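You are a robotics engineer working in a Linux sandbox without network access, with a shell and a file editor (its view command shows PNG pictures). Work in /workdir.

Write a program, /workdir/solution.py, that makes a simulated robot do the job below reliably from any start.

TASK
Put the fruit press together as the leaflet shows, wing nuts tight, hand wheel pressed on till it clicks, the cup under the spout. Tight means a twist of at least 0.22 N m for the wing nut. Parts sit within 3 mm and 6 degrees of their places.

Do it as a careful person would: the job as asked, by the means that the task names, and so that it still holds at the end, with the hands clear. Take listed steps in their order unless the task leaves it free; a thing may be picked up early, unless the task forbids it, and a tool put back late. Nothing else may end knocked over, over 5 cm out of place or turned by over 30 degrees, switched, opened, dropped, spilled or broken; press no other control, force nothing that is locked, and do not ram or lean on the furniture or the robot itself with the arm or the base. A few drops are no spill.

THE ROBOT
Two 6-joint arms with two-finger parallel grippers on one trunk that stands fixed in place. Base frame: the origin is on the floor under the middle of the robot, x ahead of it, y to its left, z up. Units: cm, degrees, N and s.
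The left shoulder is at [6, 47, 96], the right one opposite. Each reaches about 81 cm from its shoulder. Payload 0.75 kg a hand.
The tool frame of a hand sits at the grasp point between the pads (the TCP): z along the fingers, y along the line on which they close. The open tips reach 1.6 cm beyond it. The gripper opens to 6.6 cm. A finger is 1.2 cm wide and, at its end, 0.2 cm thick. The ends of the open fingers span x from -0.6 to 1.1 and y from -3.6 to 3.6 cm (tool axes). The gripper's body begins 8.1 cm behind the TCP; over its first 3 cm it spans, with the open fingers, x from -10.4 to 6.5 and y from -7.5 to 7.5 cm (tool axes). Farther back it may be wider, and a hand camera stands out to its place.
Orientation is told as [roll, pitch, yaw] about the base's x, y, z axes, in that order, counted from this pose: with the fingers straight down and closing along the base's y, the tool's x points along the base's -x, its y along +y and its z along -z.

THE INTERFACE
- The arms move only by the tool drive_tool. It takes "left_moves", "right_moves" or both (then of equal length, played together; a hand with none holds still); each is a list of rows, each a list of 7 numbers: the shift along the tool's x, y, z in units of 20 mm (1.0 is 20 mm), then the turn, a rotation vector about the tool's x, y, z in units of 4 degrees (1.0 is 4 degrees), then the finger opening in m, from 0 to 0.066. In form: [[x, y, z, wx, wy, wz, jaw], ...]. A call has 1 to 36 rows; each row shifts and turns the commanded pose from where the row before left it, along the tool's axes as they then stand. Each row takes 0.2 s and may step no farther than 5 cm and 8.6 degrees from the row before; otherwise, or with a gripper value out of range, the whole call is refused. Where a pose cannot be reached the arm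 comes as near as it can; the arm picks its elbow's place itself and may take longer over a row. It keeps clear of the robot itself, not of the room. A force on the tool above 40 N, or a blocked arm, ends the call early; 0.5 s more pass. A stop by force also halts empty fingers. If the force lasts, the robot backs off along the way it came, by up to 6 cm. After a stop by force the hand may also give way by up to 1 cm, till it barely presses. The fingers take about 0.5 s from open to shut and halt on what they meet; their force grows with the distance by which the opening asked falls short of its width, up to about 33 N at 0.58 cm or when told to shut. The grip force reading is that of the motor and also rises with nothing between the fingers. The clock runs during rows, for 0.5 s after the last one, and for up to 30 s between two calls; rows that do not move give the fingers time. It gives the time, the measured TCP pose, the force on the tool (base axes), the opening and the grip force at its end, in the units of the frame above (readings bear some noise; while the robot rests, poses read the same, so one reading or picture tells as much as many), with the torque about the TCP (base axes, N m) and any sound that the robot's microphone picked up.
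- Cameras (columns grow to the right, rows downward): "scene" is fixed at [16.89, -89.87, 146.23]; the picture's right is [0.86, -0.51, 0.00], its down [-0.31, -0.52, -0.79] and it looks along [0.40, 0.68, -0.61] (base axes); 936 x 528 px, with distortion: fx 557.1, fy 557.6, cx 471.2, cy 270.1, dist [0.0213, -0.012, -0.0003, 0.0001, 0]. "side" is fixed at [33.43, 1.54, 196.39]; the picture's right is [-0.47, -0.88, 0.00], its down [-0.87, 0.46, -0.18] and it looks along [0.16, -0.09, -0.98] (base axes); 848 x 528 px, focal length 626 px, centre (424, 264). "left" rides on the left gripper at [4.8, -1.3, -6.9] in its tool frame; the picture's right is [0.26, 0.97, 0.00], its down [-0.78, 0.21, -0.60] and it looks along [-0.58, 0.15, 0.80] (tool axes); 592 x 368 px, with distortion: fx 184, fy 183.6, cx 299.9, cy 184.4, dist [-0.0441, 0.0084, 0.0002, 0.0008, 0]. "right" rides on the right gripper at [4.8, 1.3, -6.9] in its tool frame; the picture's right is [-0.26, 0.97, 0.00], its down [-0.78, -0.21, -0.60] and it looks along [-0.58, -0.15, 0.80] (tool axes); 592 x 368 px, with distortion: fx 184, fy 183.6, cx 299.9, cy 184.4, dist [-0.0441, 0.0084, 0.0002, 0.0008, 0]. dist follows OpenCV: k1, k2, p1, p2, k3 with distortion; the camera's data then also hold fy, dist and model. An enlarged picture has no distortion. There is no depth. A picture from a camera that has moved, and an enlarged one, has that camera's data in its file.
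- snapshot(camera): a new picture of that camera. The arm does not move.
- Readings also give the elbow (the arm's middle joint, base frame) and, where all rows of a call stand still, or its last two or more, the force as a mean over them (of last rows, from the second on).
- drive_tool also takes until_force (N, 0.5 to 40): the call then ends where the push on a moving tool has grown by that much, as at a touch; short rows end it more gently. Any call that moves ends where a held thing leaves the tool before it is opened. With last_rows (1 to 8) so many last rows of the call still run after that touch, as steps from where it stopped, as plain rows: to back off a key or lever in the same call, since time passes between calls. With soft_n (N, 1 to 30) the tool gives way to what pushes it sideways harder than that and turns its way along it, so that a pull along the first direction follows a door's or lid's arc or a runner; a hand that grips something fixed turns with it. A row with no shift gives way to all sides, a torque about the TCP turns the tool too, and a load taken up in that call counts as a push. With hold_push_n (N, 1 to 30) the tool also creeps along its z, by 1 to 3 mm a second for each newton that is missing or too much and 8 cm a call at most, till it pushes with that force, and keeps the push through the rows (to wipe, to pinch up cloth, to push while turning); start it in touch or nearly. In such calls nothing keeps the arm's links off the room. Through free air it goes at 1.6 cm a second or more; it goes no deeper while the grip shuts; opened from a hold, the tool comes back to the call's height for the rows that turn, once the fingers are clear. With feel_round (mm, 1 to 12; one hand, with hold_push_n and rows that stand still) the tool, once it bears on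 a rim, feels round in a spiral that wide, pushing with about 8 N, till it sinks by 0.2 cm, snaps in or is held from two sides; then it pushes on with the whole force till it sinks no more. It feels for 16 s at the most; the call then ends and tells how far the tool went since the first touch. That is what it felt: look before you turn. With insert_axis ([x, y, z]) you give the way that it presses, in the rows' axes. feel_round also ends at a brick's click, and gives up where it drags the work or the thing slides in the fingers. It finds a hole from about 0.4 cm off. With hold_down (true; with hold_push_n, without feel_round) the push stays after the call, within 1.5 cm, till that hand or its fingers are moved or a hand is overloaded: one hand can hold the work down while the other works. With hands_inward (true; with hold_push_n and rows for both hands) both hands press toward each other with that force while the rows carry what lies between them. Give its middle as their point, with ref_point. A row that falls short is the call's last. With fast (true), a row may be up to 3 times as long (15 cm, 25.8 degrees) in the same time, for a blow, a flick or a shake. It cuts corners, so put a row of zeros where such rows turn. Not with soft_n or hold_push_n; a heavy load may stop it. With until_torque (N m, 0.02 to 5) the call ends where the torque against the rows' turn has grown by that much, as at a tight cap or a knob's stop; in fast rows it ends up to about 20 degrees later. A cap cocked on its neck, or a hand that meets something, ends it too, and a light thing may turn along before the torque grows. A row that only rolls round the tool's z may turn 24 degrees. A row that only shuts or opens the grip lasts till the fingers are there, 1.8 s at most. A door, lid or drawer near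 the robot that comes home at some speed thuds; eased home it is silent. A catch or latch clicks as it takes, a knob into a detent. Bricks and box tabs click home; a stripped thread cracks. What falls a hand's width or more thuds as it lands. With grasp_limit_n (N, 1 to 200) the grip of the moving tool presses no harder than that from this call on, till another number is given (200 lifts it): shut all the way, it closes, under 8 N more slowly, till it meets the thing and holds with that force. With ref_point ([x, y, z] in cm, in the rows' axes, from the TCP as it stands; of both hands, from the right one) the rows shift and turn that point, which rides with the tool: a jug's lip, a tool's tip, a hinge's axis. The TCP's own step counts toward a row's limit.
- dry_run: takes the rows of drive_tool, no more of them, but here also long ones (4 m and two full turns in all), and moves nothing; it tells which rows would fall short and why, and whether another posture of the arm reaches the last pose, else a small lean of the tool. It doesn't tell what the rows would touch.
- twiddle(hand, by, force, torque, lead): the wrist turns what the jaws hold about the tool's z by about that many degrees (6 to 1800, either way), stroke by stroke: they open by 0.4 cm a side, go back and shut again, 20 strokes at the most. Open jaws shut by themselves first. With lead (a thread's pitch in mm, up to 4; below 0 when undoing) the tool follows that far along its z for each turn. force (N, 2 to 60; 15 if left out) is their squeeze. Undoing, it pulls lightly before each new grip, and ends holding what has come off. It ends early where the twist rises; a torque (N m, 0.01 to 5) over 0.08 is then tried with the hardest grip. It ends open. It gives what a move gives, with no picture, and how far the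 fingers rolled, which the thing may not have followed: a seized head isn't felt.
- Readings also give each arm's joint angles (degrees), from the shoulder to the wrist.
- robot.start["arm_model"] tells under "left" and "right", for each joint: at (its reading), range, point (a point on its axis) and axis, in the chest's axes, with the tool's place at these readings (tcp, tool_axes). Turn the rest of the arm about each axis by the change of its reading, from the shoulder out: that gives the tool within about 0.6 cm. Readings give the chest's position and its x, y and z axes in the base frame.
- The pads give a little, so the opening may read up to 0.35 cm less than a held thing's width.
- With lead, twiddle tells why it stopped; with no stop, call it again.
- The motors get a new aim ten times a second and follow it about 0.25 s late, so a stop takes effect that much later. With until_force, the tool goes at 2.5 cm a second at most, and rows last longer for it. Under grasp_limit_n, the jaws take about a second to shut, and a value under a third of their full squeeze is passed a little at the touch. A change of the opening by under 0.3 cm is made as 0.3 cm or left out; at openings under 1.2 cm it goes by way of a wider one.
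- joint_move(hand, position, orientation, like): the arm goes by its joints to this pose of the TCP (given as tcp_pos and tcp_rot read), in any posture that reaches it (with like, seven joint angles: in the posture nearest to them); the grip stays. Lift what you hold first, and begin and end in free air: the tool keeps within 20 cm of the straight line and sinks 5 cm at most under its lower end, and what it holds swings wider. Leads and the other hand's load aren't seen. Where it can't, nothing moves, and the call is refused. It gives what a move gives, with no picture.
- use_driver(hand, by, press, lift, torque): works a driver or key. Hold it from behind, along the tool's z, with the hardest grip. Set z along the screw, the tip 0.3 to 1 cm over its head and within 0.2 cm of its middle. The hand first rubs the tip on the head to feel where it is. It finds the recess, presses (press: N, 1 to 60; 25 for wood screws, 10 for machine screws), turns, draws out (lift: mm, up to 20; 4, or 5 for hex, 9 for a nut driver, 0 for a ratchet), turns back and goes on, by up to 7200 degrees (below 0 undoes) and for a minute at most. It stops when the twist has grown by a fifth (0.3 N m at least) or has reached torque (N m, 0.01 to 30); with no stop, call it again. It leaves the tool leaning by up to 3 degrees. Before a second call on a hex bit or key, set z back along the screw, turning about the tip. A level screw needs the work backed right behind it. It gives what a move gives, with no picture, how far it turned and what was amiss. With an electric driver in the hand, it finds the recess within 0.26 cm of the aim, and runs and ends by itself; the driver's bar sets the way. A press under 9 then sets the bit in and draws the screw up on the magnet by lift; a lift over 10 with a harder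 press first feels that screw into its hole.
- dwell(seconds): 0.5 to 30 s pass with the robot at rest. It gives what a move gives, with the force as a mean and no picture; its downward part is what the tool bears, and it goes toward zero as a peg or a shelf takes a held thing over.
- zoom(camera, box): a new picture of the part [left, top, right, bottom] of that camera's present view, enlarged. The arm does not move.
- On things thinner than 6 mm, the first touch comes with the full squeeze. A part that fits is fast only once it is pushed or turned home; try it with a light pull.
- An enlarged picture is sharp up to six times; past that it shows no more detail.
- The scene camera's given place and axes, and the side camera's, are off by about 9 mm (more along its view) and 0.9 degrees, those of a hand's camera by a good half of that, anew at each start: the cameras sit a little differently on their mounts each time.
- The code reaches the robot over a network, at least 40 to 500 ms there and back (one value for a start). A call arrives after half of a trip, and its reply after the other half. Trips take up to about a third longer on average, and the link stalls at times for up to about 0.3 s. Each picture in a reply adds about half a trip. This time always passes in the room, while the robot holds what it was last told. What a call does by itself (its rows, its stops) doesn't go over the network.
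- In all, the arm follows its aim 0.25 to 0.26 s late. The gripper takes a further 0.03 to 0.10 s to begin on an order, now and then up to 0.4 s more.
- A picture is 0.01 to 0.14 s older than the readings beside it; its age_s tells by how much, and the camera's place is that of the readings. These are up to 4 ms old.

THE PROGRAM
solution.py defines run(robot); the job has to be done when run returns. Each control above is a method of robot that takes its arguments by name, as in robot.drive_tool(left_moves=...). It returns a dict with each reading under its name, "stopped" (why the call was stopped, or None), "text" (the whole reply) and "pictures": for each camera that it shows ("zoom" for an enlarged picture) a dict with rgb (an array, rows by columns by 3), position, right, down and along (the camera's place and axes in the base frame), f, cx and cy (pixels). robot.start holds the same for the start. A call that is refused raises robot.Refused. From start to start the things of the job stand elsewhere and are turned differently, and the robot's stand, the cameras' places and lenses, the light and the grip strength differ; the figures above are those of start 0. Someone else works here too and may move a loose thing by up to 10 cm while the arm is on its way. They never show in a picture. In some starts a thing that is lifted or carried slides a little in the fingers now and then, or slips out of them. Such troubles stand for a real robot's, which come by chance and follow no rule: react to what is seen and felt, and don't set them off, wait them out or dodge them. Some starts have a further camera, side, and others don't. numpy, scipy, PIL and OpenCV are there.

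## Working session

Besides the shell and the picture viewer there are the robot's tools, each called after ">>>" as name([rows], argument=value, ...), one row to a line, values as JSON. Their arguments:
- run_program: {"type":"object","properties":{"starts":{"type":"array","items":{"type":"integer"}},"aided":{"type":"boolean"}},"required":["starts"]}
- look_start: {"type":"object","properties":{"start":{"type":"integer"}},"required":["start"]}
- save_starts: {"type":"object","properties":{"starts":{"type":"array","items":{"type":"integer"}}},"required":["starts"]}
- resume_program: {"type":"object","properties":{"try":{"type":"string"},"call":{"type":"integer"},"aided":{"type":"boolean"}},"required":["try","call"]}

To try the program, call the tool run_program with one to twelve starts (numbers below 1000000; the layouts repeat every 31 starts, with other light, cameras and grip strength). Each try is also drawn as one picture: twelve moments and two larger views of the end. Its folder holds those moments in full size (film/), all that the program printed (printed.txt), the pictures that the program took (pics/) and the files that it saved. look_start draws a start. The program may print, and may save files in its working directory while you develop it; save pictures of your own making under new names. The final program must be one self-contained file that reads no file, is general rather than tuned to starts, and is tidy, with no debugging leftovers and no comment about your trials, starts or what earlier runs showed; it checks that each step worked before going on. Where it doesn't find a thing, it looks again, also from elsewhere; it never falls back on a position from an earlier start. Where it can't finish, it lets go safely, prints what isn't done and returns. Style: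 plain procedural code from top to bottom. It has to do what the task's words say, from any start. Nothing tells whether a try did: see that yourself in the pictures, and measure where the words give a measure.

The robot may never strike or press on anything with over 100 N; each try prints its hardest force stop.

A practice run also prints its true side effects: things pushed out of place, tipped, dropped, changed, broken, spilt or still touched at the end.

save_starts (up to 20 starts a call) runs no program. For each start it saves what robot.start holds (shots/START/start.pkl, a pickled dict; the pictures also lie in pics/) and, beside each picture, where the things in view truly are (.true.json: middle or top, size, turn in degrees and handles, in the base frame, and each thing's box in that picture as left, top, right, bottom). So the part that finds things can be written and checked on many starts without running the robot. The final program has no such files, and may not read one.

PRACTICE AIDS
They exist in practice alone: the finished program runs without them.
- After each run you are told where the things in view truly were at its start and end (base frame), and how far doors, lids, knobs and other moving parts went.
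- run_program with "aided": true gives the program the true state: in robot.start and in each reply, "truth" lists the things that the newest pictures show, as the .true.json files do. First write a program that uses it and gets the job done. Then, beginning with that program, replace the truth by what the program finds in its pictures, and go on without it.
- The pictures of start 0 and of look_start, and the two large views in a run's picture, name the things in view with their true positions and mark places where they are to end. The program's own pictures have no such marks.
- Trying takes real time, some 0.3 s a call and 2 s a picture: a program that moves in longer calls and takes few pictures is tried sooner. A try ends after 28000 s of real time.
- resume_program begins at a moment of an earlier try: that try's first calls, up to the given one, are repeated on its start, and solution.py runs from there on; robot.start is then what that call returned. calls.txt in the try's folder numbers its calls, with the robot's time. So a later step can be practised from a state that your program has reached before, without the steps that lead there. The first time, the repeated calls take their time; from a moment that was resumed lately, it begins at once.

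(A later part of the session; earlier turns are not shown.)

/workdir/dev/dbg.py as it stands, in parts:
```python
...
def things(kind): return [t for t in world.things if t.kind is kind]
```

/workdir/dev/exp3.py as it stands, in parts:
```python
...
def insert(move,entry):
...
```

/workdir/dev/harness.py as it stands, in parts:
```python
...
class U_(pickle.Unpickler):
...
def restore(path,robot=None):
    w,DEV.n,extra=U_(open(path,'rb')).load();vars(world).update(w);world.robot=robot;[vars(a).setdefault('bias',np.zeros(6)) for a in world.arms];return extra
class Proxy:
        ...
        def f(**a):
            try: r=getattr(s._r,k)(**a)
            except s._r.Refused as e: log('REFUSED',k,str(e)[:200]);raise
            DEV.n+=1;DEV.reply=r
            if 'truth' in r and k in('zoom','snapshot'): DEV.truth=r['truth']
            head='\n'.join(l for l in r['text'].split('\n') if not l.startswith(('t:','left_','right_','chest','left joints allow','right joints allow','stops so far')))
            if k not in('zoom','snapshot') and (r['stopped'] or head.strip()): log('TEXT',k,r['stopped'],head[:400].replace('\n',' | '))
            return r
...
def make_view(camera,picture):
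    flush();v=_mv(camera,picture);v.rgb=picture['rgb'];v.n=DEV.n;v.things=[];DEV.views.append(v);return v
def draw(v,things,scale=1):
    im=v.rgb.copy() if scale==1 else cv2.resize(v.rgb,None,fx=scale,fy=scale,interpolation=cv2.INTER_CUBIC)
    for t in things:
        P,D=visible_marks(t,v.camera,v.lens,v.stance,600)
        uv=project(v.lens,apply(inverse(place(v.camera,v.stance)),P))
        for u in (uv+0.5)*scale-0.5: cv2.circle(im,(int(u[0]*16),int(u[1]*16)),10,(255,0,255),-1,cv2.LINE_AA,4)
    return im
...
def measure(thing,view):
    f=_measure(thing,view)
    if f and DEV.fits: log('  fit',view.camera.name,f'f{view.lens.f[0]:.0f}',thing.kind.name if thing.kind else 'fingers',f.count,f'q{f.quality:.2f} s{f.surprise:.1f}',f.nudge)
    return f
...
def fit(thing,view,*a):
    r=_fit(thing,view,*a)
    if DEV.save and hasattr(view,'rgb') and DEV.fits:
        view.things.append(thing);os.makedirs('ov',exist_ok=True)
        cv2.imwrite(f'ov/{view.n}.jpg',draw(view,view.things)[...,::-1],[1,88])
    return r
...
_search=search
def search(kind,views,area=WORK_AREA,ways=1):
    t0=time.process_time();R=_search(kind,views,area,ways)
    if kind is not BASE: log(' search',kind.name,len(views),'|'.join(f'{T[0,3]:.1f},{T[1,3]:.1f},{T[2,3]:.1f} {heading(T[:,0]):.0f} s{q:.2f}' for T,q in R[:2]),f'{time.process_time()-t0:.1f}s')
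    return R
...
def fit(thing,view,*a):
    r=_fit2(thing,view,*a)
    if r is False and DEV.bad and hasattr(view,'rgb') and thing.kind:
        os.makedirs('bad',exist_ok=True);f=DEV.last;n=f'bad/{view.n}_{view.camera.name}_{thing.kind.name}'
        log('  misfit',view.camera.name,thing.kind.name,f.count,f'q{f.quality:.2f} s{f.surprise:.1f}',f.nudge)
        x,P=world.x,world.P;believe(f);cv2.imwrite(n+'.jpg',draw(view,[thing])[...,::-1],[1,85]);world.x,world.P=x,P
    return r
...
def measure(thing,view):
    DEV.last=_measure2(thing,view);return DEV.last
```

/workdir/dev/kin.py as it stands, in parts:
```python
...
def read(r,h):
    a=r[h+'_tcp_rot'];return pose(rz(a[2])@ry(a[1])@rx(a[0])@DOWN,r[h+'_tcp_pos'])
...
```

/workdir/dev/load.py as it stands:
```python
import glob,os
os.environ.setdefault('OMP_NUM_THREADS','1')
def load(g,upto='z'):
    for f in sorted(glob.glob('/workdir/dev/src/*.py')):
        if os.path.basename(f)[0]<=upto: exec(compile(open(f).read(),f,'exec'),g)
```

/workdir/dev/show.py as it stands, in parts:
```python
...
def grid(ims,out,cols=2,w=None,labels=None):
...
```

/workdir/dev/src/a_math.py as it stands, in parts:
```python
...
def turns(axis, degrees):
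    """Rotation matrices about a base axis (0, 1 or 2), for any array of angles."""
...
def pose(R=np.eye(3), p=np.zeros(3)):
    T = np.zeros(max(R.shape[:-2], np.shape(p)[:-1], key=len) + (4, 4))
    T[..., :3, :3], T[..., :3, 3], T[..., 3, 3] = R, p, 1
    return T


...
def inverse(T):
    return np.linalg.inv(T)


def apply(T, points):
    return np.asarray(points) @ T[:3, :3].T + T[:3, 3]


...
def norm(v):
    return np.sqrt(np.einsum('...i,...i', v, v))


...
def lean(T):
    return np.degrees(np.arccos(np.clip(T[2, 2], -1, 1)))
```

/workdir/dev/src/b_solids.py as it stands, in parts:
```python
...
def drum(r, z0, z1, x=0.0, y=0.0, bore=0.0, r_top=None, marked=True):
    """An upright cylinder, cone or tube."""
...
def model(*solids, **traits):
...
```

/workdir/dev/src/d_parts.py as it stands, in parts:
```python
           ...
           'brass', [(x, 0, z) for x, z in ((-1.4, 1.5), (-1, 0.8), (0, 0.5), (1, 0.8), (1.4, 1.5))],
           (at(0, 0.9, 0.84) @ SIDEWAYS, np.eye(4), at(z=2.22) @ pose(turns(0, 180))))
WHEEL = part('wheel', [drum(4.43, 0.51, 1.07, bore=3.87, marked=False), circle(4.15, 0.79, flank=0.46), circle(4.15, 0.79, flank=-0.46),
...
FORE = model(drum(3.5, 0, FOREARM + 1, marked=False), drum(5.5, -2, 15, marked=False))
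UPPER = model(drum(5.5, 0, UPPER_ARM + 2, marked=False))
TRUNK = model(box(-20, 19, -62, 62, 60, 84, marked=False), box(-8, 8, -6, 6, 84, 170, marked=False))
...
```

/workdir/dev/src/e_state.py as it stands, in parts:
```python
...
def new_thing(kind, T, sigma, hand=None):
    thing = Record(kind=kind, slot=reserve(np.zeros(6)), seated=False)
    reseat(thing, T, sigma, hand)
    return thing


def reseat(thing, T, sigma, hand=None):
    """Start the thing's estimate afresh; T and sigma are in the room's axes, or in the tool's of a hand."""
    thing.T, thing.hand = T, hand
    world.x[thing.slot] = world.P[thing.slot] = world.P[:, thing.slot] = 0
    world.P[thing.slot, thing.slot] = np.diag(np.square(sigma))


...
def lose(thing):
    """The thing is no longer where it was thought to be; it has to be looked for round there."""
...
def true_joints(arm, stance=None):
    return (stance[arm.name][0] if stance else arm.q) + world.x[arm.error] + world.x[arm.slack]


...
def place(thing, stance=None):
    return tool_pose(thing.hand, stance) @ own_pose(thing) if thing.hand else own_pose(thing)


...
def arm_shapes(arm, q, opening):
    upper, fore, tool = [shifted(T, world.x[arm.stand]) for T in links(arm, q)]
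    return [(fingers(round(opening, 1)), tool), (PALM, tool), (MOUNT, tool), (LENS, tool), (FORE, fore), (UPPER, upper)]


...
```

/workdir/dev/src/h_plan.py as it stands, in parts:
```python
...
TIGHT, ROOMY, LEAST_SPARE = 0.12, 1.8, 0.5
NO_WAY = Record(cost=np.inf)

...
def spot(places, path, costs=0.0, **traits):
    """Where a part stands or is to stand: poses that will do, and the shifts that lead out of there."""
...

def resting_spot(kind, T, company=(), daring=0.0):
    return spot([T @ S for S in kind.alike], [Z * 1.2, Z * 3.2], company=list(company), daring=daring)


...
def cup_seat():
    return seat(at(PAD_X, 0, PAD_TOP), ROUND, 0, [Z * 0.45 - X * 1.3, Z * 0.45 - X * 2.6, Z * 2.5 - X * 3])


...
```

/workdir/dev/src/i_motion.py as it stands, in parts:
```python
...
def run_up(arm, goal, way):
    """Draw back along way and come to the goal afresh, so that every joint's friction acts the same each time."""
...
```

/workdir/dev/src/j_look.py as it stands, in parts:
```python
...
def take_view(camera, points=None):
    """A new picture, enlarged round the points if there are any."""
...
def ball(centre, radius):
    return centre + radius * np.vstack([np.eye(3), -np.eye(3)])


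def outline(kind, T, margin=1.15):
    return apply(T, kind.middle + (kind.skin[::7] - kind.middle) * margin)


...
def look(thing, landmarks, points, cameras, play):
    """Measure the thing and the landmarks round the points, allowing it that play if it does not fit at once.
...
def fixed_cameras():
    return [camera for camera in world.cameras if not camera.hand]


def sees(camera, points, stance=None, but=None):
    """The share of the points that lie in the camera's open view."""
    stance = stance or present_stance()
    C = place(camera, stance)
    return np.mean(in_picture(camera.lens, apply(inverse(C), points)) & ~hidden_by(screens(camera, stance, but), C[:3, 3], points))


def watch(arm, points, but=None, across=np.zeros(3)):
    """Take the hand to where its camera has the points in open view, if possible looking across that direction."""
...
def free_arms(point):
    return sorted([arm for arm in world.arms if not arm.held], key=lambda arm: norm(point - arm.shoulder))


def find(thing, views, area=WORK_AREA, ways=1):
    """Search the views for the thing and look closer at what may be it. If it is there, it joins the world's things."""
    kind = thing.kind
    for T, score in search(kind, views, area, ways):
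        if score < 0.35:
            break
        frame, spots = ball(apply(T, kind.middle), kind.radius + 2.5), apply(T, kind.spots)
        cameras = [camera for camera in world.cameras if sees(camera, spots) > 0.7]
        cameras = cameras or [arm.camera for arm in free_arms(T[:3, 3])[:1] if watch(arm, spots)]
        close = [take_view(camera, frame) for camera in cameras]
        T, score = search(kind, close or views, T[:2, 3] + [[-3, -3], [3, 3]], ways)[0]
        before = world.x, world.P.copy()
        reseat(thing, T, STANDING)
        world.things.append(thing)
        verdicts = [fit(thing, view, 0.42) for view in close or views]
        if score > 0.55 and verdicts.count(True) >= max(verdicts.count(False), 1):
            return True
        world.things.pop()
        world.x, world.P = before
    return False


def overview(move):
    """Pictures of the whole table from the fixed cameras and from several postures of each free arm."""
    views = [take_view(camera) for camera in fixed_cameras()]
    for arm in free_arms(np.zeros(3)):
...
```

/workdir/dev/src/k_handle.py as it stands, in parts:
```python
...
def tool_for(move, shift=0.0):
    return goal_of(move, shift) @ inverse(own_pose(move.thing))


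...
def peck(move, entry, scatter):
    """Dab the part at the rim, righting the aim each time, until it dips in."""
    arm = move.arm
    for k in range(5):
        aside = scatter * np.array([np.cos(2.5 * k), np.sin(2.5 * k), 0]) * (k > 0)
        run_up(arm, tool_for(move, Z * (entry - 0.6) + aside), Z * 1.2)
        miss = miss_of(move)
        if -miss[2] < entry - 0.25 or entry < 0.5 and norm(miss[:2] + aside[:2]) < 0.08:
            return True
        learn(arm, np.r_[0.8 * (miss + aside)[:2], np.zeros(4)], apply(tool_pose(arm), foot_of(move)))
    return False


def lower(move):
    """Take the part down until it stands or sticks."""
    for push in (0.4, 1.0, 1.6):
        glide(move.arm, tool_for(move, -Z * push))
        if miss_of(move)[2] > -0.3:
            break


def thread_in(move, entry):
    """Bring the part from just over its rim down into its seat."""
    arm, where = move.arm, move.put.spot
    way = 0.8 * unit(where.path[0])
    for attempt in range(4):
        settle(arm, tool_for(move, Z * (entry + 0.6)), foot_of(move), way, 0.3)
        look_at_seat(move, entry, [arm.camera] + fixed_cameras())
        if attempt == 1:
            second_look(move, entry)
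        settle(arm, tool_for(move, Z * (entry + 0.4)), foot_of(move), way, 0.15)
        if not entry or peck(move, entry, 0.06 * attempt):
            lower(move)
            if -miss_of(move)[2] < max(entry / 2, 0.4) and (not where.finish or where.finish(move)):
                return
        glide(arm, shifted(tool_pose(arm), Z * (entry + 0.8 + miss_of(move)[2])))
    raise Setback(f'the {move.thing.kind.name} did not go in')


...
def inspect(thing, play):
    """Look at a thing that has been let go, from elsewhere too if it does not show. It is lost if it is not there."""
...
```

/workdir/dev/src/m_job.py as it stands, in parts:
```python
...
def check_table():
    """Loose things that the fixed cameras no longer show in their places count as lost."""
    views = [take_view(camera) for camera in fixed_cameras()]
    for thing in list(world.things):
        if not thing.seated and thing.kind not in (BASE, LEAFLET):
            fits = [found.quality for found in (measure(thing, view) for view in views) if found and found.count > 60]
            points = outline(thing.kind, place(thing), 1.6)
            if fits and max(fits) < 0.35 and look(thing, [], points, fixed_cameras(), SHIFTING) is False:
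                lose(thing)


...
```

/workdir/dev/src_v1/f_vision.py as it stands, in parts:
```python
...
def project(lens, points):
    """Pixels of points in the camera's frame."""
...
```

```bash
cd /workdir; cat dev/show.py dev/sh.py; cd runs/047_start30; python -c "
import sys; sys.path.insert(0,'/workdir/dev')
from show import grid
import cv2
ims=[cv2.imread('bad/'+n+'.jpg')[...,::-1] for n in ['253_right_nut','277_right_nut','282_right_nut','296_right_nut','260_scene_nut','85_side_stave']]
grid(ims,'/workdir/pics/tmp.jpg',cols=2,w=600)
"; sed -n '/slipped/,$p' log.txt | cut -c1-200 | head -50
```

```text
import numpy as np,cv2
def grid(ims,out,cols=2,w=None,labels=None):
    if w: ims=[cv2.resize(i,(w,int(i.shape[0]*w/i.shape[1])),interpolation=cv2.INTER_AREA if w<i.shape[1] else cv2.INTER_CUBIC) for i in ims]
    H=max(i.shape[0] for i in ims);W=max(i.shape[1] for i in ims);rows=(len(ims)+cols-1)//cols
    M=np.zeros((rows*H,cols*W,3),np.uint8)
    for k,i in enumerate(ims):
        M[k//cols*H:k//cols*H+i.shape[0],k%cols*W:k%cols*W+i.shape[1]]=i
        cv2.putText(M,str(labels[k] if labels else k),(k%cols*W+4,k//cols*H+16),0,0.5,(255,0,255),1)
    cv2.imwrite(out,M[...,::-1])
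import sys,glob,cv2
sys.path.insert(0,'/workdir/dev')
from show import grid
d=sorted(glob.glob('/workdir/runs/*'+(sys.argv[1] if len(sys.argv)>1 else '')+'*'))[-1]
L=[l for l in open(d+'/log.txt').read().split('\n') if (' search ' not in l or len(sys.argv)>3) and 'None stops so far' not in l]
print(d);print('\n'.join(l[:230] for l in L)[-int(sys.argv[2] if len(sys.argv)>2 else 6000):])
F=sorted(glob.glob(d+'/shot*.jpg'),key=lambda f:int(f.split('_')[-1][:-4]))
if F: grid([cv2.imread(f)[...,::-1] for f in F],'/tmp/m.png',cols=1 if len(F)<4 else 2,w=None if len(F)<4 else 800,labels=[f.split('_')[-1] for f in F])
[241] SAY trying again: the nut slipped out of the fingers
[245]  search nut 2 29.5,-10.2,74.0 24 s0.58|48.4,-7.6,76.2 121 s0.51 0.5s
[247]  search nut 2 29.6,-10.5,74.8 -153 s0.69|29.5,-10.2,74.0 -151 s0.56 0.6s
[247]   misfit scene nut 122 q0.40 s0.2 [ 0.13 -0.14  0.   -0.   -0.   -0.86]
[247]   LOCATE nut True [ 29.7  -10.47  74.84]
[247] MOVE nut right 90w cost 10.3 [ 29.7  -10.47] relay [30.05  3.84] idx 0 open 5.0 5.0
[253]   misfit right nut 114 q0.42 s1.1 [ 0.16 -0.1  -0.04 -0.15 -0.25 -0.19]
[253]   misfit right nut 114 q0.44 s0.7 [ 0.08 -0.14  0.02  0.28  0.07 -3.19]
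[254]   misfit scene nut 108 q0.35 s0.5 [-0.03 -0.19 -0.   -0.1  -0.09 -1.11]
[254]   misfit scene nut 108 q0.46 s0.4 [-0.03 -0.02  0.01 -0.49 -0.05  0.5 ]
[254]   LOSE nut [ 29.7  -10.47  74.84]
[254] SAY trying again: the nut is not where it was
[259]  search nut 3 29.7,-10.8,74.8 -160 s0.81|29.4,-10.1,74.0 -163 s0.81 0.8s
[261]  search nut 2 29.7,-10.8,74.8 -158 s0.89|29.3,-9.6,74.0 18 s0.73 0.6s
[261]   misfit scene nut 113 q0.40 s0.5 [-0.13  0.19  0.   -0.    0.    3.69]
[261]   LOCATE nut True [ 29.7  -10.74  74.84]
[261] MOVE nut right 90w cost 10.2 [ 29.7  -10.74] relay [30.05  3.84] idx 0 open 5.0 5.0
[265]   misfit right nut 115 q0.42 s1.1 [ 0.03  0.07  0.    0.09 -0.01 -0.03]
[265]   misfit right nut 115 q0.45 s1.1 [-0.01  0.06 -0.14 -0.25  0.23 -1.59]
[266]   misfit scene nut 103 q0.44 s1.2 [ 0.01  0.43  0.01 -0.16  0.11  4.33]
[266]   misfit scene nut 103 q0.40 s0.7 [ 0.04  0.29  0.02 -0.48 -0.29  2.49]
[266]   LOSE nut [ 29.62 -10.93  74.84]
[266] SAY trying again: the nut is not where it was
[271]  search nut 3 29.4,-10.0,74.0 -160 s0.81|29.7,-10.9,74.8 -159 s0.79 0.7s
[273]  search nut 2 29.6,-10.8,74.8 -158 s0.89|29.4,-10.0,74.0 -163 s0.82 0.6s
[273]   misfit scene nut 100 q0.42 s0.2 [-0.01  0.27  0.   -0.   -0.    1.28]
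[273]   LOCATE nut True [ 29.63 -10.89  74.84]
[273] MOVE nut right 90w cost 10.2 [ 29.63 -10.89] relay [30.05  3.84] idx 0 open 5.0 5.0
[277]   misfit right nut 115 q0.43 s0.5 [ 0.02  0.01  0.    0.04 -0.03 -0.08]
[277]   misfit right nut 115 q0.44 s0.3 [ 0.02  0.01 -0.    0.33  0.07 -0.06]
[282]   misfit right nut 114 q0.43 s3.1 [ 0.04 -0.22  0.07 -0.42 -0.25 -0.27]
[282]   misfit right nut 114 q0.41 s0.6 [ 0.04 -0.23 -0.03  0.44  0.06 -0.59]
[283]   misfit scene nut 52 q0.38 s0.3 [ 0.07 -0.12 -0.   -0.03  0.04  0.08]
[283]   misfit scene nut 52 q0.40 s0.2 [ 0.07 -0.12 -0.   -0.12  0.06  0.15]
[283]   LOSE nut [ 29.63 -10.56  74.85]
[283] SAY trying again: the nut is not where it was
[288]  search nut 3 29.7,-10.8,74.8 -157 s0.75|29.5,-10.1,74.0 23 s0.61 0.7s
[289]  search nut 1 29.7,-10.8,74.8 -158 s0.72|29.4,-10.0,74.0 -159 s0.50 0.3s
[289]   misfit right nut 114 q0.41 s0.4 [-0.06 -0.02 -0.03  0.03  0.02 -0.37]
[290]  search nut 1 29.7,-10.8,74.8 -158 s0.81|29.4,-10.1,76.2 -149 s0.61 0.3s
[290]   misfit right nut 114 q0.42 s0.3 [ 0.02  0.03  0.02  0.   -0.01  0.7 ]
[291]  search nut 1 29.7,-10.7,74.8 -157 s0.73|29.5,-10.0,74.0 -157 s0.51 0.2s
[291]   LOCATE nut True [ 29.71 -10.8   74.84]
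[291] MOVE nut right 90w cost 10.2 [ 29.71 -10.8 ] relay [30.05  3.84] idx 0 open 5.0 5.0
[296]   misfit right nut 114 q0.42 s2.0 [-0.12 -0.07 -0.02 -0.14  0.27 -0.18]
[296]   misfit right nut 114 q0.44 s0.4 [-0.12 -0.08  0.01  0.29  0.04 -0.18]
[301]   misfit right nut 114 q0.40 s4.3 [ 0.09 -0.29  0.2  -0.63 -0.52 -0.39]
[301]   misfit right nut 114 q0.39 s0.8 [ 0.08 -0.28 -0.    0.62  0.04 -1.07]
[302]   misfit scene nut 54 q0.44 s0.3 [ 0.09 -0.12 -0.    0.02  0.04 -0.28]
[302]   misfit scene nut 54 q0.42 s0.2 [ 0.08 -0.11  0.   -0.03  0.05  0.13]
```

View /workdir/pics/tmp.jpg

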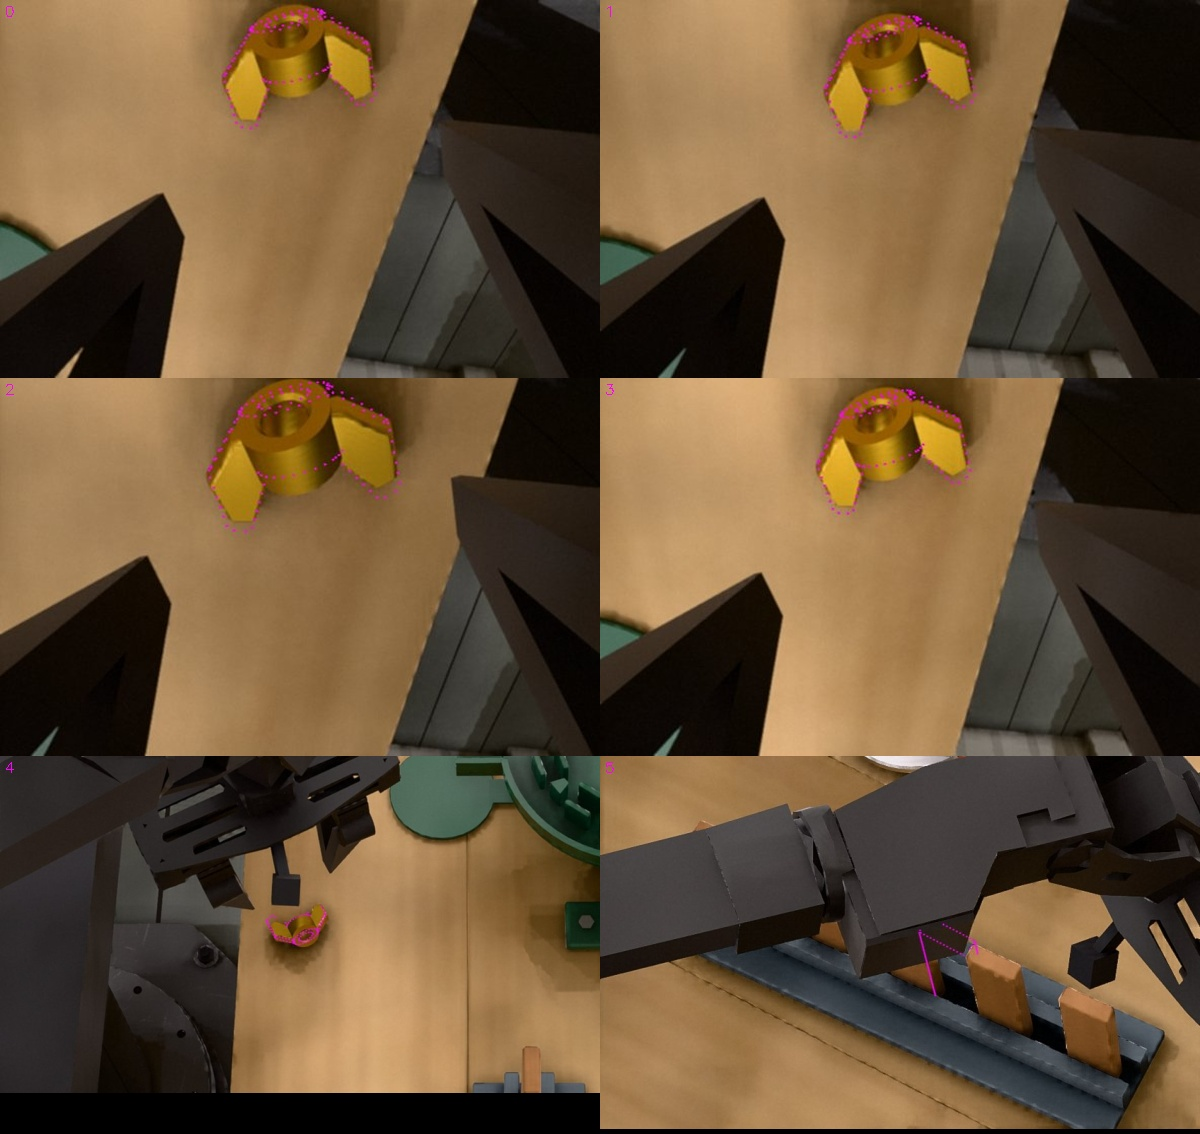

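```bash
cd /workdir/runs/047_start24; grep -n "swings" log.txt | cut -c1-2600; grep -n "END\|CHECKPOINT" log.txt | cut -c1-120; sed -n '/^\[39[0-9]\]/p;/^\[40[0-9]\]/p' log.txt | cut -c1-260 | head -20
```

```text
96:[317]   swings 201:-0.11o 180:0.05o 159:0.09o 138:0.05o 117:0.11o 96:0.13o 75:0.14o 201:-0.12o 180:0.12/1.22 159:0.09/1.22 138:0.08/1.18 117:0.10/1.18 96:0.17/1.18 75:0.12/1.18 201:-0.10o 180:0.07/1.18 159:0.13/1.18 138:0.07/1.18 117:0.12/1.18 96:0.14/1.18 75:0.09/1.18 201:-0.09o 180:0.14/1.07 159:0.14/1.07 138:0.07/1.07 117:0.16/1.07 96:0.14/1.07 75:0.08/1.07 201:-0.06o 180:0.17/1.07 159:0.11/1.07 138:0.09/1.07 117:0.16/1.07 96:0.14/1.07 75:0.06/1.07 201:-0.07o 180:0.15/1.07 159:0.13/1.07 138:0.09/1.07 117:0.13/1.07 96:0.14/1.07 75:0.13/1.07 201:-0.13o 180:0.18/1.07 159:0.12/1.07 138:0.09/1.07 117:0.14/1.07 96:0.11/1.07 75:0.10/1.07 201:-0.11o 180:0.20/1.07 159:0.12/1.07 138:0.10/1.07 117:0.15/1.07 96:0.16/1.07 75:0.13/1.07 201:-0.11o 180:0.19/1.07 159:0.11/1.07 138:0.10/1.07 117:0.10/1.07 96:0.13/1.07 75:0.10/1.07 201:-0.07o 180:0.19/1.07 159:0.10/1.07 138:0.07/1.07 117:0.07/1.07 96:0.14/1.07 75:0.14/1.07 201:-0.09o 180:0.14/1.07 159:0.11/1.07 138:0.09/1.07 117:0.09/1.07 96:0.13/1.07 75:0.14/1.07 201:-0.10o 180:0.12/1.07 159:0.12/1.07 138:0.09/1.07 117:0.18/1.07 96:0.10/1.07 75:0.14/1.07 201:-0.11o 180:0.15/1.07 159:0.14/1.07 138:0.09/1.07 117:0.09/1.07 96:0.15/1.07 75:0.37/1.07 201:-0.10o 180:0.62/3.15
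195:[486]   swings 286:-0.12o 265:0.12o 244:0.07o 222:0.03o 201:0.06o 180:0.11o 158:0.08o 286:-0.09o 265:0.13/1.18 244:0.09/1.18 222:0.08/1.18 201:0.11/1.18 180:0.17/1.18 158:0.14/1.18 286:-0.08o 265:0.12/1.18 244:0.10/1.18 222:0.05/1.18 201:0.13/1.18 180:0.14/1.18 158:0.16/1.18 286:-0.07o 265:0.18/1.07 244:0.15/1.07 222:0.06/1.07 201:0.05/1.07 180:0.10/1.07 158:0.10/1.07 286:-0.09o 265:0.13/1.07 244:0.21/1.07 222:-0.02/1.07 201:-0.03/1.07 180:-0.02/1.07 158:-0.05/1.07 286:-0.07o 265:0.15/0.00 244:0.10/0.00 222:0.07/0.00 201:0.08/0.00 180:0.12/0.00 158:0.09/0.00 286:-0.07o 265:0.10/0.41 244:0.09/0.41 222:0.11/0.41 201:0.09/0.41 180:0.12/0.41 158:0.13/0.41 286:-0.07o 265:0.20/1.07 244:0.20/1.07 222:0.08/1.07 201:0.04/1.07 180:0.06/1.07 158:0.08/1.07 286:-0.10o 265:0.21/1.18 244:0.20/1.07 222:0.07/1.11 201:0.06/1.11 180:0.12/1.07 158:0.11/1.07 286:-0.08o 265:0.21/1.07 244:0.16/1.07 222:0.07/1.07 201:0.03/1.07 180:0.08/1.07 158:0.06/1.07 286:-0.10o 265:0.18/1.07 244:0.20/1.07 222:0.07/1.07 201:0.07/1.07 180:0.11/1.07 158:0.11/1.07 286:-0.12o 265:0.22/1.07 244:0.19/1.07 222:0.05/1.07 201:0.07/1.07 180:0.09/1.07 158:0.22/1.07 286:-0.09o 265:0.28/1.07 244:0.17/1.07 222:0.08/1.07 201:0.06/1.07 180:0.09/1.07 158:0.48/1.07 286:-0.08o 265:0.23/1.07 244:0.17/1.07 222:0.04/1.07 201:0.06/1.07 180:0.09/1.07 158:0.84/1.07
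69:[47] == CHECKPOINT 1 survey real 202 cpu 67
75:[79] == CHECKPOINT 2 install real 277 cpu 69
81:[115] == CHECKPOINT 3 install real 361 cpu 72
87:[153] == CHECKPOINT 4 install real 450 cpu 74
94:[191] == CHECKPOINT 5 install real 541 cpu 76
97:[317] == CHECKPOINT 6 tighten real 941 cpu 78
104:[355] == CHECKPOINT 7 install real 1033 cpu 80
196:[486] == CHECKPOINT 8 tighten real 1474 cpu 82
240:[535] == CHECKPOINT 9 install real 1621 cpu 84
442:[767] END real 2067 cpu 108
[394] TEXT drive_tool stopped in row 4 (right hand): the held thing left the tool; the commanded pose is now the measured one stopped in row 4 (right hand): the held thing left the tool; the commanded pose is now the measured one
[396] TEXT drive_tool stopped in row 5 (right hand): the force on the tool passed its limit at 40 N (the readings are from after the stop); the commanded pose is now the measured one stops so far: 1, the hardest at 40 N | stopped in row 5 (right hand): the for
[397] TEXT drive_tool stopped in row 4 (right hand): the force on the tool passed its limit at 44 N (the readings are from after the stop); the commanded pose is now the measured one stops so far: 2, the hardest at 44 N | stopped in row 4 (right hand): the for
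[398] TEXT drive_tool stopped in row 3 (right hand): the force on the tool passed its limit at 46 N (the readings are from after the stop); the commanded pose is now the measured one stops so far: 3, the hardest at 46 N | stopped in row 3 (right hand): the for
[399] TEXT drive_tool stopped in row 3 (right hand): the force on the tool passed its limit at 49 N (the readings are from after the stop); the commanded pose is now the measured one stops so far: 4, the hardest at 49 N | stopped in row 3 (right hand): the for
[400] TEXT drive_tool None stops so far: 4, the hardest at 49 N
[401] TEXT drive_tool None stops so far: 4, the hardest at 49 N
[402] TEXT drive_tool None stops so far: 4, the hardest at 49 N
[403] TEXT drive_tool None stops so far: 4, the hardest at 49 N
[404] TEXT drive_tool None stops so far: 4, the hardest at 49 N
[405] TEXT drive_tool None stops so far: 4, the hardest at 49 N
[406] TEXT drive_tool None stops so far: 4, the hardest at 49 N
[407] TEXT drive_tool None stops so far: 4, the hardest at 49 N
[408] TEXT drive_tool None stops so far: 4, the hardest at 49 N
[409] TEXT drive_tool None stops so far: 4, the hardest at 49 N
```

```bash
cd /workdir/runs/047_start24; sed -n '/MOVE cup/,$p' log.txt | grep -v search | cut -c1-200 | head -30; ls; ls film | head -20
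```

```text
[537] MOVE cup left 24w^ cost 1.8 [34.15 22.18] direct idx 3 open 6.6 6.6
[538] TEXT drive_tool None stops so far: 5, the hardest at 49 N
[539] TEXT drive_tool None stops so far: 5, the hardest at 49 N
[540] TEXT drive_tool None stops so far: 5, the hardest at 49 N
[541] TEXT drive_tool None stops so far: 5, the hardest at 49 N
[543] TEXT drive_tool None stops so far: 5, the hardest at 49 N
[544] TEXT drive_tool None stops so far: 5, the hardest at 49 N
[545] TEXT drive_tool None stops so far: 5, the hardest at 49 N
[547] TEXT drive_tool None stops so far: 5, the hardest at 49 N
[548] TEXT drive_tool None stops so far: 5, the hardest at 49 N
[549] TEXT drive_tool None stops so far: 5, the hardest at 49 N
[549]   held 5.11 [ 0.07  0.02 -0.05  0.09 -0.01 -0.35]
[550] TEXT drive_tool None stops so far: 5, the hardest at 49 N
[552] TEXT drive_tool None stops so far: 5, the hardest at 49 N
[553] TEXT drive_tool None stops so far: 5, the hardest at 49 N
[554] TEXT drive_tool None stops so far: 5, the hardest at 49 N
[556] TEXT drive_tool None stops so far: 5, the hardest at 49 N
[557] TEXT drive_tool None stops so far: 5, the hardest at 49 N
[558] TEXT drive_tool None stops so far: 5, the hardest at 49 N
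[560] TEXT drive_tool None stops so far: 5, the hardest at 49 N
[561] TEXT drive_tool None stops so far: 5, the hardest at 49 N
[561]   lower [-0.25  0.32  0.05] [-5.3, 10.3, 4.9]
[562] TEXT drive_tool None stops so far: 5, the hardest at 49 N
[563] TEXT drive_tool None stops so far: 5, the hardest at 49 N
[564] TEXT drive_tool None stops so far: 5, the hardest at 49 N
[565] TEXT drive_tool None stops so far: 5, the hardest at 49 N
[568]   inspect cup [-11.98  -0.28   0.28] lean 0.6 truth[38.  -0.3 76.2] est[38.63 -0.08 76.2 ]
[568] SAY trying again: the cup sits askew
[570] MOVE cup left 24w^ cost 2.0 [38.62 -0.08] direct idx 3 open 6.6 6.6
[571] TEXT drive_tool None stops so far: 5, the hardest at 49 N
bad
calls.txt
ck_115.pkl
ck_153.pkl
ck_191.pkl
ck_317.pkl
ck_355.pkl
ck_47.pkl
ck_486.pkl
ck_535.pkl
ck_79.pkl
film
film.png
log.txt
pics
printed.txt
solution.py
views.pkl
00_0s.png
01_66s.png
02_116s.png
03_191s.png
04_279s.png
05_429s.png
06_597s.png
07_741s.png
08_914s.png
09_1071s.png
10_1227s.png
11_1448s.png
```

```bash
cd /workdir/runs/047_start24; sed -n '390,402p' calls.txt | cut -c1-330; ls pics | head -3; ls pics | wc -l; du -sh /workdir/runs; df -h /workdir | tail -1; free -m
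```

```text
390 775.2 s drive_tool
391 776.6 s drive_tool
392 781.4 s drive_tool
393 784.0 s drive_tool
394 785.9 s drive_tool
395 787.9 s drive_tool
396 789.9 s drive_tool
397 791.4 s drive_tool
398 792.7 s drive_tool
399 794.0 s drive_tool
400 795.4 s drive_tool
401 798.8 s drive_tool
402 802.2 s drive_tool
000_left.json
000_left.png
000_right.json
362
2.4G	/workdir/runs
/dev/vda        252G  4.1G   78G   5% /
               total        used        free      shared  buff/cache   available
Mem:            3984         365        3606          13         239        3619
Swap:              0           0           0
```

```bash
cd /workdir/dev; cat > t_arm.py <<'E'
from harness import *
from show import grid
w,n,views=U_(open('/workdir/runs/047_start30/views.pkl','rb')).load()
restore('/workdir/runs/047_start30/ck_'+sorted([f.split('_')[-1] for f in glob.glob('/workdir/runs/047_start30/ck_*')],key=lambda s:int(s[:-4]))[0])
ims=[]
for v in views[:2]:
    im=cv2.resize(v.rgb,None,fx=2,fy=2,interpolation=cv2.INTER_CUBIC)
    im=np.clip((im/255.)**0.6*255,0,255).astype(np.uint8)
    cam=next(c for c in world.cameras if c.name==v.camera.name)
    for arm in world.arms:
        for m,T in arm_shapes(arm,true_joints(arm,v.stance),6.6):
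            uv=(project(v.lens,apply(inverse(place(cam))@T,m.skin))+0.5)*2-0.5
            cv2.polylines(im,[cv2.convexHull(uv.astype(np.int32))],True,(255,0,255),1,cv2.LINE_AA)
    ims.append(im)
grid([ims[0][300:1056,100:1300],ims[1][200:956,100:1300]],'/workdir/pics/tmp.jpg',cols=1)
E
python t_arm.py
```

```text
(no output)
```

View /workdir/pics/tmp.jpg

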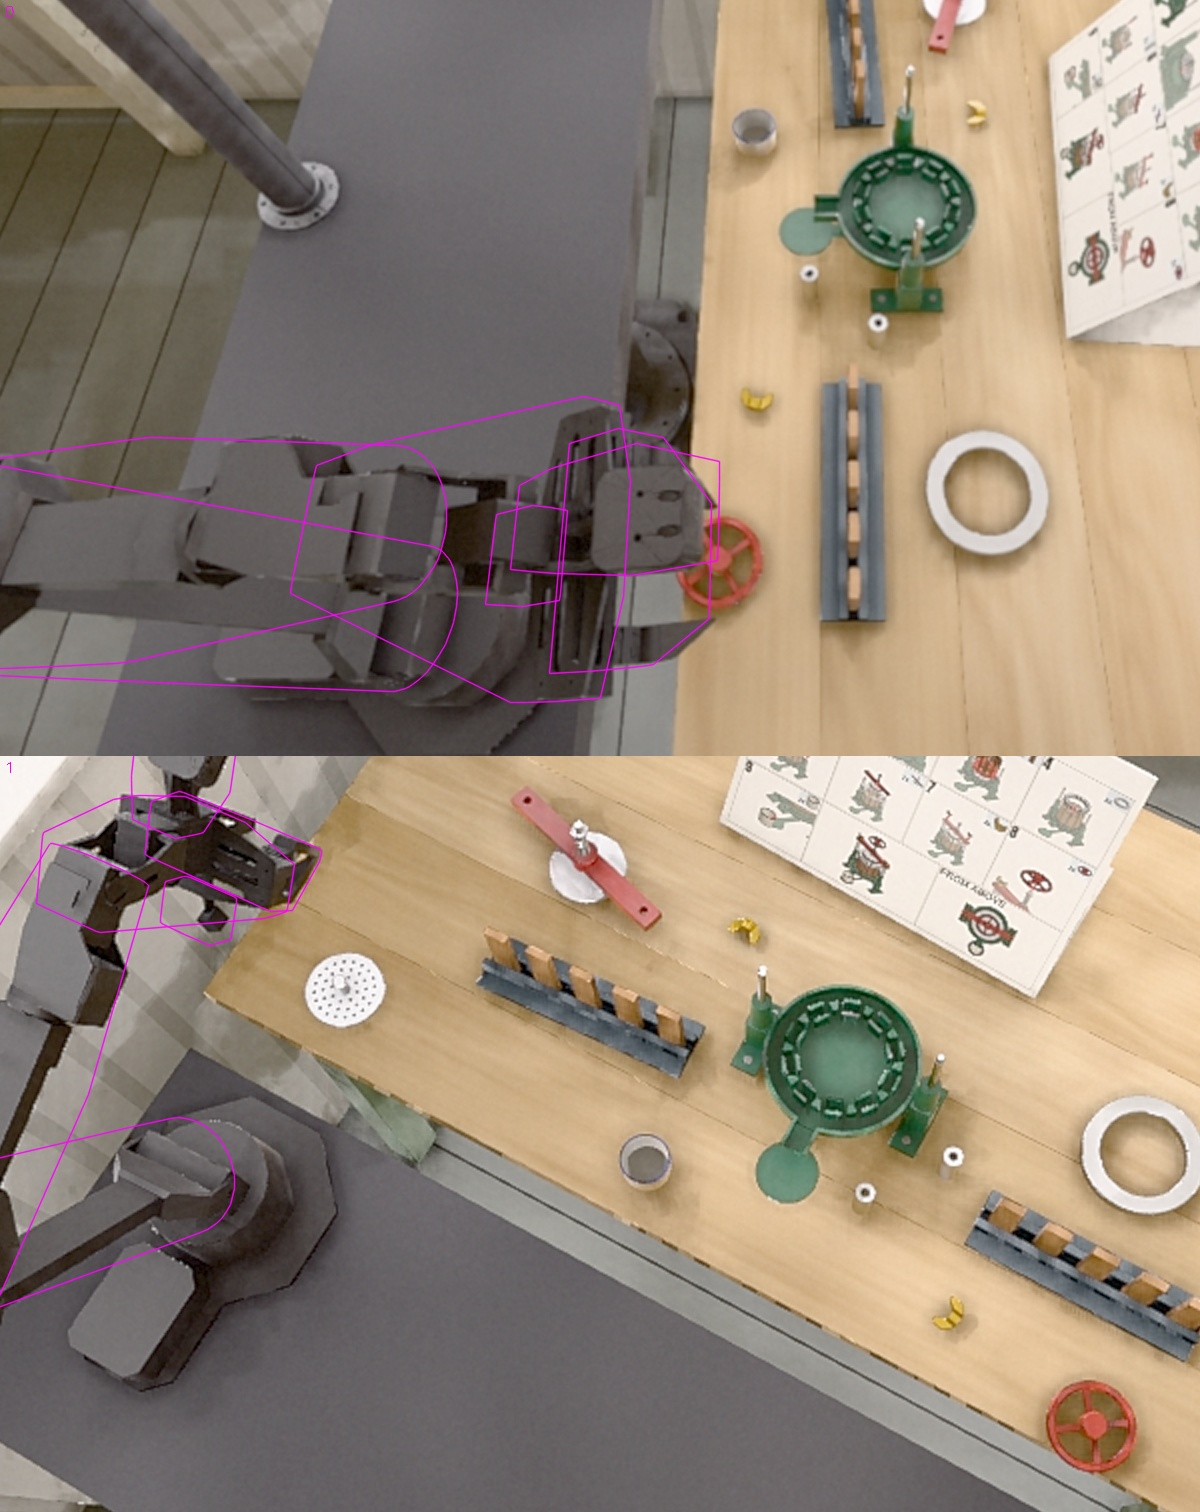

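```bash
cd /workdir/dev; cat > patch.py <<'E'
import sys
def sub(f,a,b,n=1):
    p='/workdir/dev/src/'+f if not f.startswith('/') else f
    import glob
    p=glob.glob(p+'*')[0];s=open(p).read()
    assert s.count(a)==n,(f,s.count(a),a)
    open(p,'w').write(s.replace(a,b))
def func(f,name,new):
    import glob,re
    p=glob.glob('/workdir/dev/src/'+f+'*')[0];s=open(p).read()
    m=re.search(r'^def '+name+r'\(.*?(?=^\S|\Z)',s.replace('\n','\n'),re.S|re.M)
    i=s.index('def '+name+'(') if s.startswith('def '+name+'(') else s.index('\ndef '+name+'(')+1
    m=re.search(r'\n\n\n|\n*\Z',s[i:]);j=i+m.start()
    open(p,'w').write(s[:i]+new.strip('\n')+s[j:])
E
cp -r src src_v2
python - <<'E'
from patch import *
sub('d_',"(at(0, 0.9, 0.84) @ SIDEWAYS, np.eye(4), at(z=2.22) @ pose(turns(0, 180))))",
 "(at(0, 0.9, 0.84) @ SIDEWAYS, np.eye(4), at(z=2.22) @ pose(turns(0, 180)), at(0, 0.9, 1.26) @ pose(turns(0, 118.6))))")
sub('d_',"UPPER = model(","HOUSING = model(drum(5.5, 19, 28, marked=False))\nUPPER = model(")
sub('e_',"(FORE, fore), (UPPER, upper)]","(FORE, fore), (UPPER, upper), (HOUSING, fore)]")
sub('h_',"""def resting_spot(kind, T, company=(), daring=0.0):
    return spot([T @ S for S in kind.alike], [Z * 1.2, Z * 3.2], company=list(company), daring=daring)""",
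"""def resting_spot(kind, T, company=(), daring=0.0):
    under_spout = kind is CUP and norm(apply(place(world.base), X * PAD_X) - T[:3, 3]) < 2.5
    return spot([T @ S for S in kind.alike], FROM_SPOUT if under_spout else [Z * 1.2, Z * 3.2], company=list(company), daring=daring)""")
sub('h_',"NO_WAY = Record","FROM_SPOUT = [Z * 0.45 - X * 1.3, Z * 0.45 - X * 2.6, Z * 2.5 - X * 3]\nNO_WAY = Record")
sub('h_',"ROUND, 0, [Z * 0.45 - X * 1.3, Z * 0.45 - X * 2.6, Z * 2.5 - X * 3])","ROUND, 0, FROM_SPOUT)")
sub('k_',"""        if not entry or peck(move, entry, 0.06 * attempt):
            lower(move)
""","""        if peck(move, entry, 0.06 * attempt * bool(entry)):
            if entry:
                lower(move)
""")
sub('k_',"run_up(arm, tool_for(move, Z * (entry - 0.6) + aside), Z * 1.2)","run_up(arm, tool_for(move, Z * (entry - depth) + aside), Z * (depth + 0.6))")
sub('k_',"""    arm = move.arm
    for k in range(5):
        aside""","""    arm, depth = move.arm, 0.6 if entry else 0.3
    for k in range(5):
        aside""")
func('j_','find','''
def find(thing, views, area=WORK_AREA, ways=1):
    """Search the views for the thing and look closer at what may be it. If it is there, it joins the world's things."""
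    kind = thing.kind
    for T, score in search(kind, views, area, ways):
        if score < 0.35:
            break
        frame, spots = ball(apply(T, kind.middle), kind.radius + 2.5), apply(T, kind.spots)
        if ways > 1 and not any(sees(arm.camera, spots) > 0.7 for arm in world.arms):
            watch(free_arms(T[:3, 3])[0], spots)
        cameras = [camera for camera in world.cameras if sees(camera, spots) > 0.7]
        cameras = cameras or [arm.camera for arm in free_arms(T[:3, 3])[:1] if watch(arm, spots)]
        close = [take_view(camera, frame) for camera in cameras] or views
        guesses = [search(kind, close, T[:2, 3] + [[-3, -3], [3, 3]], [way])[0] for way in range(ways)]
        T, score = max(guesses, key=lambda guess: guess[1] + 3 * agreement(thing, guess[0], close) * (ways > 1))
        before = world.x, world.P.copy()
        reseat(thing, T, STANDING)
        world.things.append(thing)
        verdicts = [fit(thing, view, 0.42 if ways == 1 else 0.5) for view in close]
        if score > 0.55 and verdicts.count(True) >= max(verdicts.count(False), 1):
            return True
        world.things.pop()
        world.x, world.P = before
    return False
''')
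E
grep -n "ways" src/*.py
```

```text
src/d_parts.py:31:    """spots show the part's colour and the halo beside them does not; rests are its ways to lie."""
src/g_search.py:73:def search(kind, views, area=WORK_AREA, ways=1):
src/g_search.py:78:    states = np.c_[world.random.uniform(*area, (n, 2)), world.random.uniform(-kind.swing, kind.swing, n), world.random.integers(ways, size=n)]
src/h_plan.py:3:# ---------------------------------------------------------------- choosing grips and ways
src/h_plan.py:300:    ways = [Z, -T[:3, 2], Z - T[:3, 2], 3 * Z + inward, Z + inward] + [apply(at(yaw=a), inward + Z / 2) for a in range(0, 360, 40)]
src/h_plan.py:302:    for way in ways:
src/j_look.py:95:def find(thing, views, area=WORK_AREA, ways=1):
src/j_look.py:98:    for T, score in search(kind, views, area, ways):
src/j_look.py:102:        if ways > 1 and not any(sees(arm.camera, spots) > 0.7 for arm in world.arms):
src/j_look.py:107:        guesses = [search(kind, close, T[:2, 3] + [[-3, -3], [3, 3]], [way])[0] for way in range(ways)]
src/j_look.py:108:        T, score = max(guesses, key=lambda guess: guess[1] + 3 * agreement(thing, guess[0], close) * (ways > 1))
src/j_look.py:112:        verdicts = [fit(thing, view, 0.42 if ways == 1 else 0.5) for view in close]
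src/j_look.py:134:    centre, ways = thing.T[:3, 3], len(thing.kind.rests)
src/j_look.py:141:            if find(thing, views, area, ways):
src/j_look.py:145:    return find(thing, overview(travel), WORK_AREA, ways)
```

```bash
cd /workdir/dev; python - <<'E'
from patch import *
sub('g_',"def search(kind, views, area=WORK_AREA, ways=1):","def search(kind, views, area=WORK_AREA, ways=(0,)):")
sub('g_',"world.random.integers(ways, size=n)","world.random.choice(ways, n)")
func('j_','find','''
def agreement(thing, T, views):
    """How well the thing's edges agree with the views if it lies at about T."""
    reseat(thing, T, STANDING)
    return np.mean([found.quality for found in (measure(thing, view) for view in views) if found and found.count > 30] or [0])


def find(thing, views, area=WORK_AREA, ways=(0,)):
    """Search the views for the thing and look closer at what may be it. If it is there, it joins the world's things."""
    kind, wary = thing.kind, len(ways) > 1
    for T, score in search(kind, views, area, ways):
        if score < 0.35:
            break
        frame, spots = ball(apply(T, kind.middle), kind.radius + 2.5), apply(T, kind.spots)
        if not any(sees(camera, spots) > 0.7 for camera in world.cameras if camera.hand or not wary):
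            any(watch(arm, spots) for arm in free_arms(T[:3, 3]))
        close = [take_view(camera, frame) for camera in world.cameras if sees(camera, spots) > 0.7] or views
        guesses = [search(kind, close, T[:2, 3] + [[-3, -3], [3, 3]], [way])[0] for way in ways]
        T, score = max(guesses, key=lambda guess: wary and guess[1] + 3 * agreement(thing, guess[0], close))
        before = world.x, world.P.copy()
        reseat(thing, T, STANDING)
        world.things.append(thing)
        verdicts = [fit(thing, view, 0.5 if wary else 0.42) for view in close]
        if score > 0.55 and verdicts.count(True) >= max(verdicts.count(False), 1):
            return True
        world.things.pop()
        world.x, world.P = before
    return False
''')
sub('j_',"thing.T[:3, 3], len(thing.kind.rests)","thing.T[:3, 3], range(len(thing.kind.rests))")
sub('m_',"""            points = outline(thing.kind, place(thing), 1.6)
            if fits and max(fits) < 0.35 and look(thing, [], points, fixed_cameras(), SHIFTING) is False:
                lose(thing)
""","""            if fits and max(fits) < 0.35:
                with suppress(Setback):
                    inspect(thing, SHIFTING)
""")
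sub('/workdir/dev/harness.py',"def search(kind,views,area=WORK_AREA,ways=1):","def search(kind,views,area=WORK_AREA,ways=(0,)):")
E
ls ../runs/047_start30/pics | sed -n '/^2[4-9]/p' | tr '\n' ' ' | cut -c1-900; ls ../runs/047_start30/ck*; cat ../runs/047_start30/pics/$(ls ../runs/047_start30/pics | grep json | tail -1)
```

```text
242_zoom.json 242_zoom.png 247_zoom.json 247_zoom.png 253_scene.json 253_scene.png 254_side.json 254_side.png 255_zoom.json 255_zoom.png 256_zoom.json 256_zoom.png 257_zoom.json 257_zoom.png 258_zoom.json 258_zoom.png 262_zoom.json 262_zoom.png 266_zoom.json 266_zoom.png 272_zoom.json 272_zoom.png 274_scene.json 274_scene.png 275_side.json 275_side.png 276_zoom.json 276_zoom.png 277_zoom.json 277_zoom.png 278_zoom.json 278_zoom.png 279_zoom.json 279_zoom.png 286_zoom.json 286_zoom.png 287_zoom.json 287_zoom.png 288_scene.json 288_scene.png 289_side.json 289_side.png 290_zoom.json 290_zoom.png 291_zoom.json 291_zoom.png 292_zoom.json 292_zoom.png 293_zoom.json 293_zoom.png 294_zoom.json 294_zoom.png 298_zoom.json 298_zoom.png 299_zoom.json 299_zoom.png 
../runs/047_start30/ck_120.pkl
../runs/047_start30/ck_161.pkl
../runs/047_start30/ck_49.pkl
../runs/047_start30/ck_82.pkl
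{"position": [40.04, -55.36, 178.41], "right": [0.9999, -0.0152, 0.0], "down": [-0.0133, -0.8747, -0.4845], "along": [0.0074, 0.4844, -0.8748], "f": 2811.1, "cx": 815.5, "cy": 125.8, "age_s": 0.06}
```

```bash
cd /workdir/dev; cat > t_tilt.py <<'E'
from harness import *
from show import grid
import json
restore('/workdir/runs/047_start30/ck_161.pkl');DEV.bad=False
for a in world.arms: a.q=PARK.copy()
world.things=[world.base]
views=[]
for f in sorted(glob.glob('/workdir/runs/047_start30/pics/*zoom.json')):
    n=int(os.path.basename(f)[:3]);j=json.load(open(f))
    if not 256<=n<=300: continue
    for c in fixed_cameras():
        if norm(c.T[:3,3]-j['position'])<0.1:
            j['rgb']=cv2.imread(f[:-4]+'png')[...,::-1];v=make_view(c,j);v.n=n
            uv=project(v.lens,apply(inverse(place(c)),[29.7,-10.7,75]))
            if j['f']>2500 and (uv>50).all() and (uv<v.lens.size-50).all(): views.append(v);print(n,c.name,j['f'])
nut=new_thing(NUT,np.eye(4),STANDING)
views=views[:4]
def rest_for(a):
    R=pose(turns(0,a));low=apply(R,NUT.skin)[:,2].min();return at(0,0.9,-low)@R
for a in (90,100,110,118.6,125,135,145):
    NUT.rests=(rest_for(a),)
    T,s=search(NUT,views,np.array([[27,-13],[33,-8]]))[0]
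    print(a,NUT.rests[0][2,3],round(s,2),[round(agreement(nut,T,[v]),2) for v in views])
NUT.rests=(rest_for(120),)
T,s=search(NUT,views,np.array([[27,-13],[33,-8]]))[0]
reseat(nut,T,[1,1,0.2,10,10,8]);world.things.append(nut)
for v in views*2: fit(nut,v,0.3)
print(place(nut),lean(place(nut)))
ims=[]
for v in views:
    uv=project(v.lens,apply(inverse(place(v.camera)),place(nut)[:3,3])).astype(int);ims.append(draw(v,[nut],2)[2*uv[1]-110:2*uv[1]+110,2*uv[0]-150:2*uv[0]+150])
grid(ims,'/workdir/pics/tmp.jpg',cols=4)
E
python t_tilt.py
```

```text
257 side 2992.0
277 side 2992.0
278 scene 2811.1
279 side 4352.0
287 scene 2811.1
292 side 2915.1
293 scene 2811.1
299 scene 2811.1
90 0.8338754542423654 0.58 [np.float64(0.03), np.float64(0.52), np.float64(0.42), np.float64(0.35)]
100 1.0122200078180814 0.58 [np.float64(0.05), np.float64(0.56), np.float64(0.49), np.float64(0.59)]
110 1.1598087686642837 0.66 [np.float64(0.05), np.float64(0.66), np.float64(0.62), np.float64(0.65)]
118.6 1.2646320089765826 0.68 [np.float64(0.07), np.float64(0.77), np.float64(0.77), np.float64(0.79)]
125 1.4617446588857907 0.61 [np.float64(0.06), np.float64(0.64), np.float64(0.58), np.float64(0.66)]
135 1.7324116139070413 0.55 [np.float64(0.07), np.float64(0.52), np.float64(0.5), np.float64(0.54)]
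145 1.9504401186823028 0.57 [np.float64(0.04), np.float64(0.45), np.float64(0.44), np.float64(0.42)]
[[ -0.92  -0.17  -0.36  29.65]
 [ -0.4    0.42   0.82 -10.67]
 [  0.01   0.89  -0.45  75.25]
 [  0.     0.     0.     1.  ]] 116.92311972928503
```

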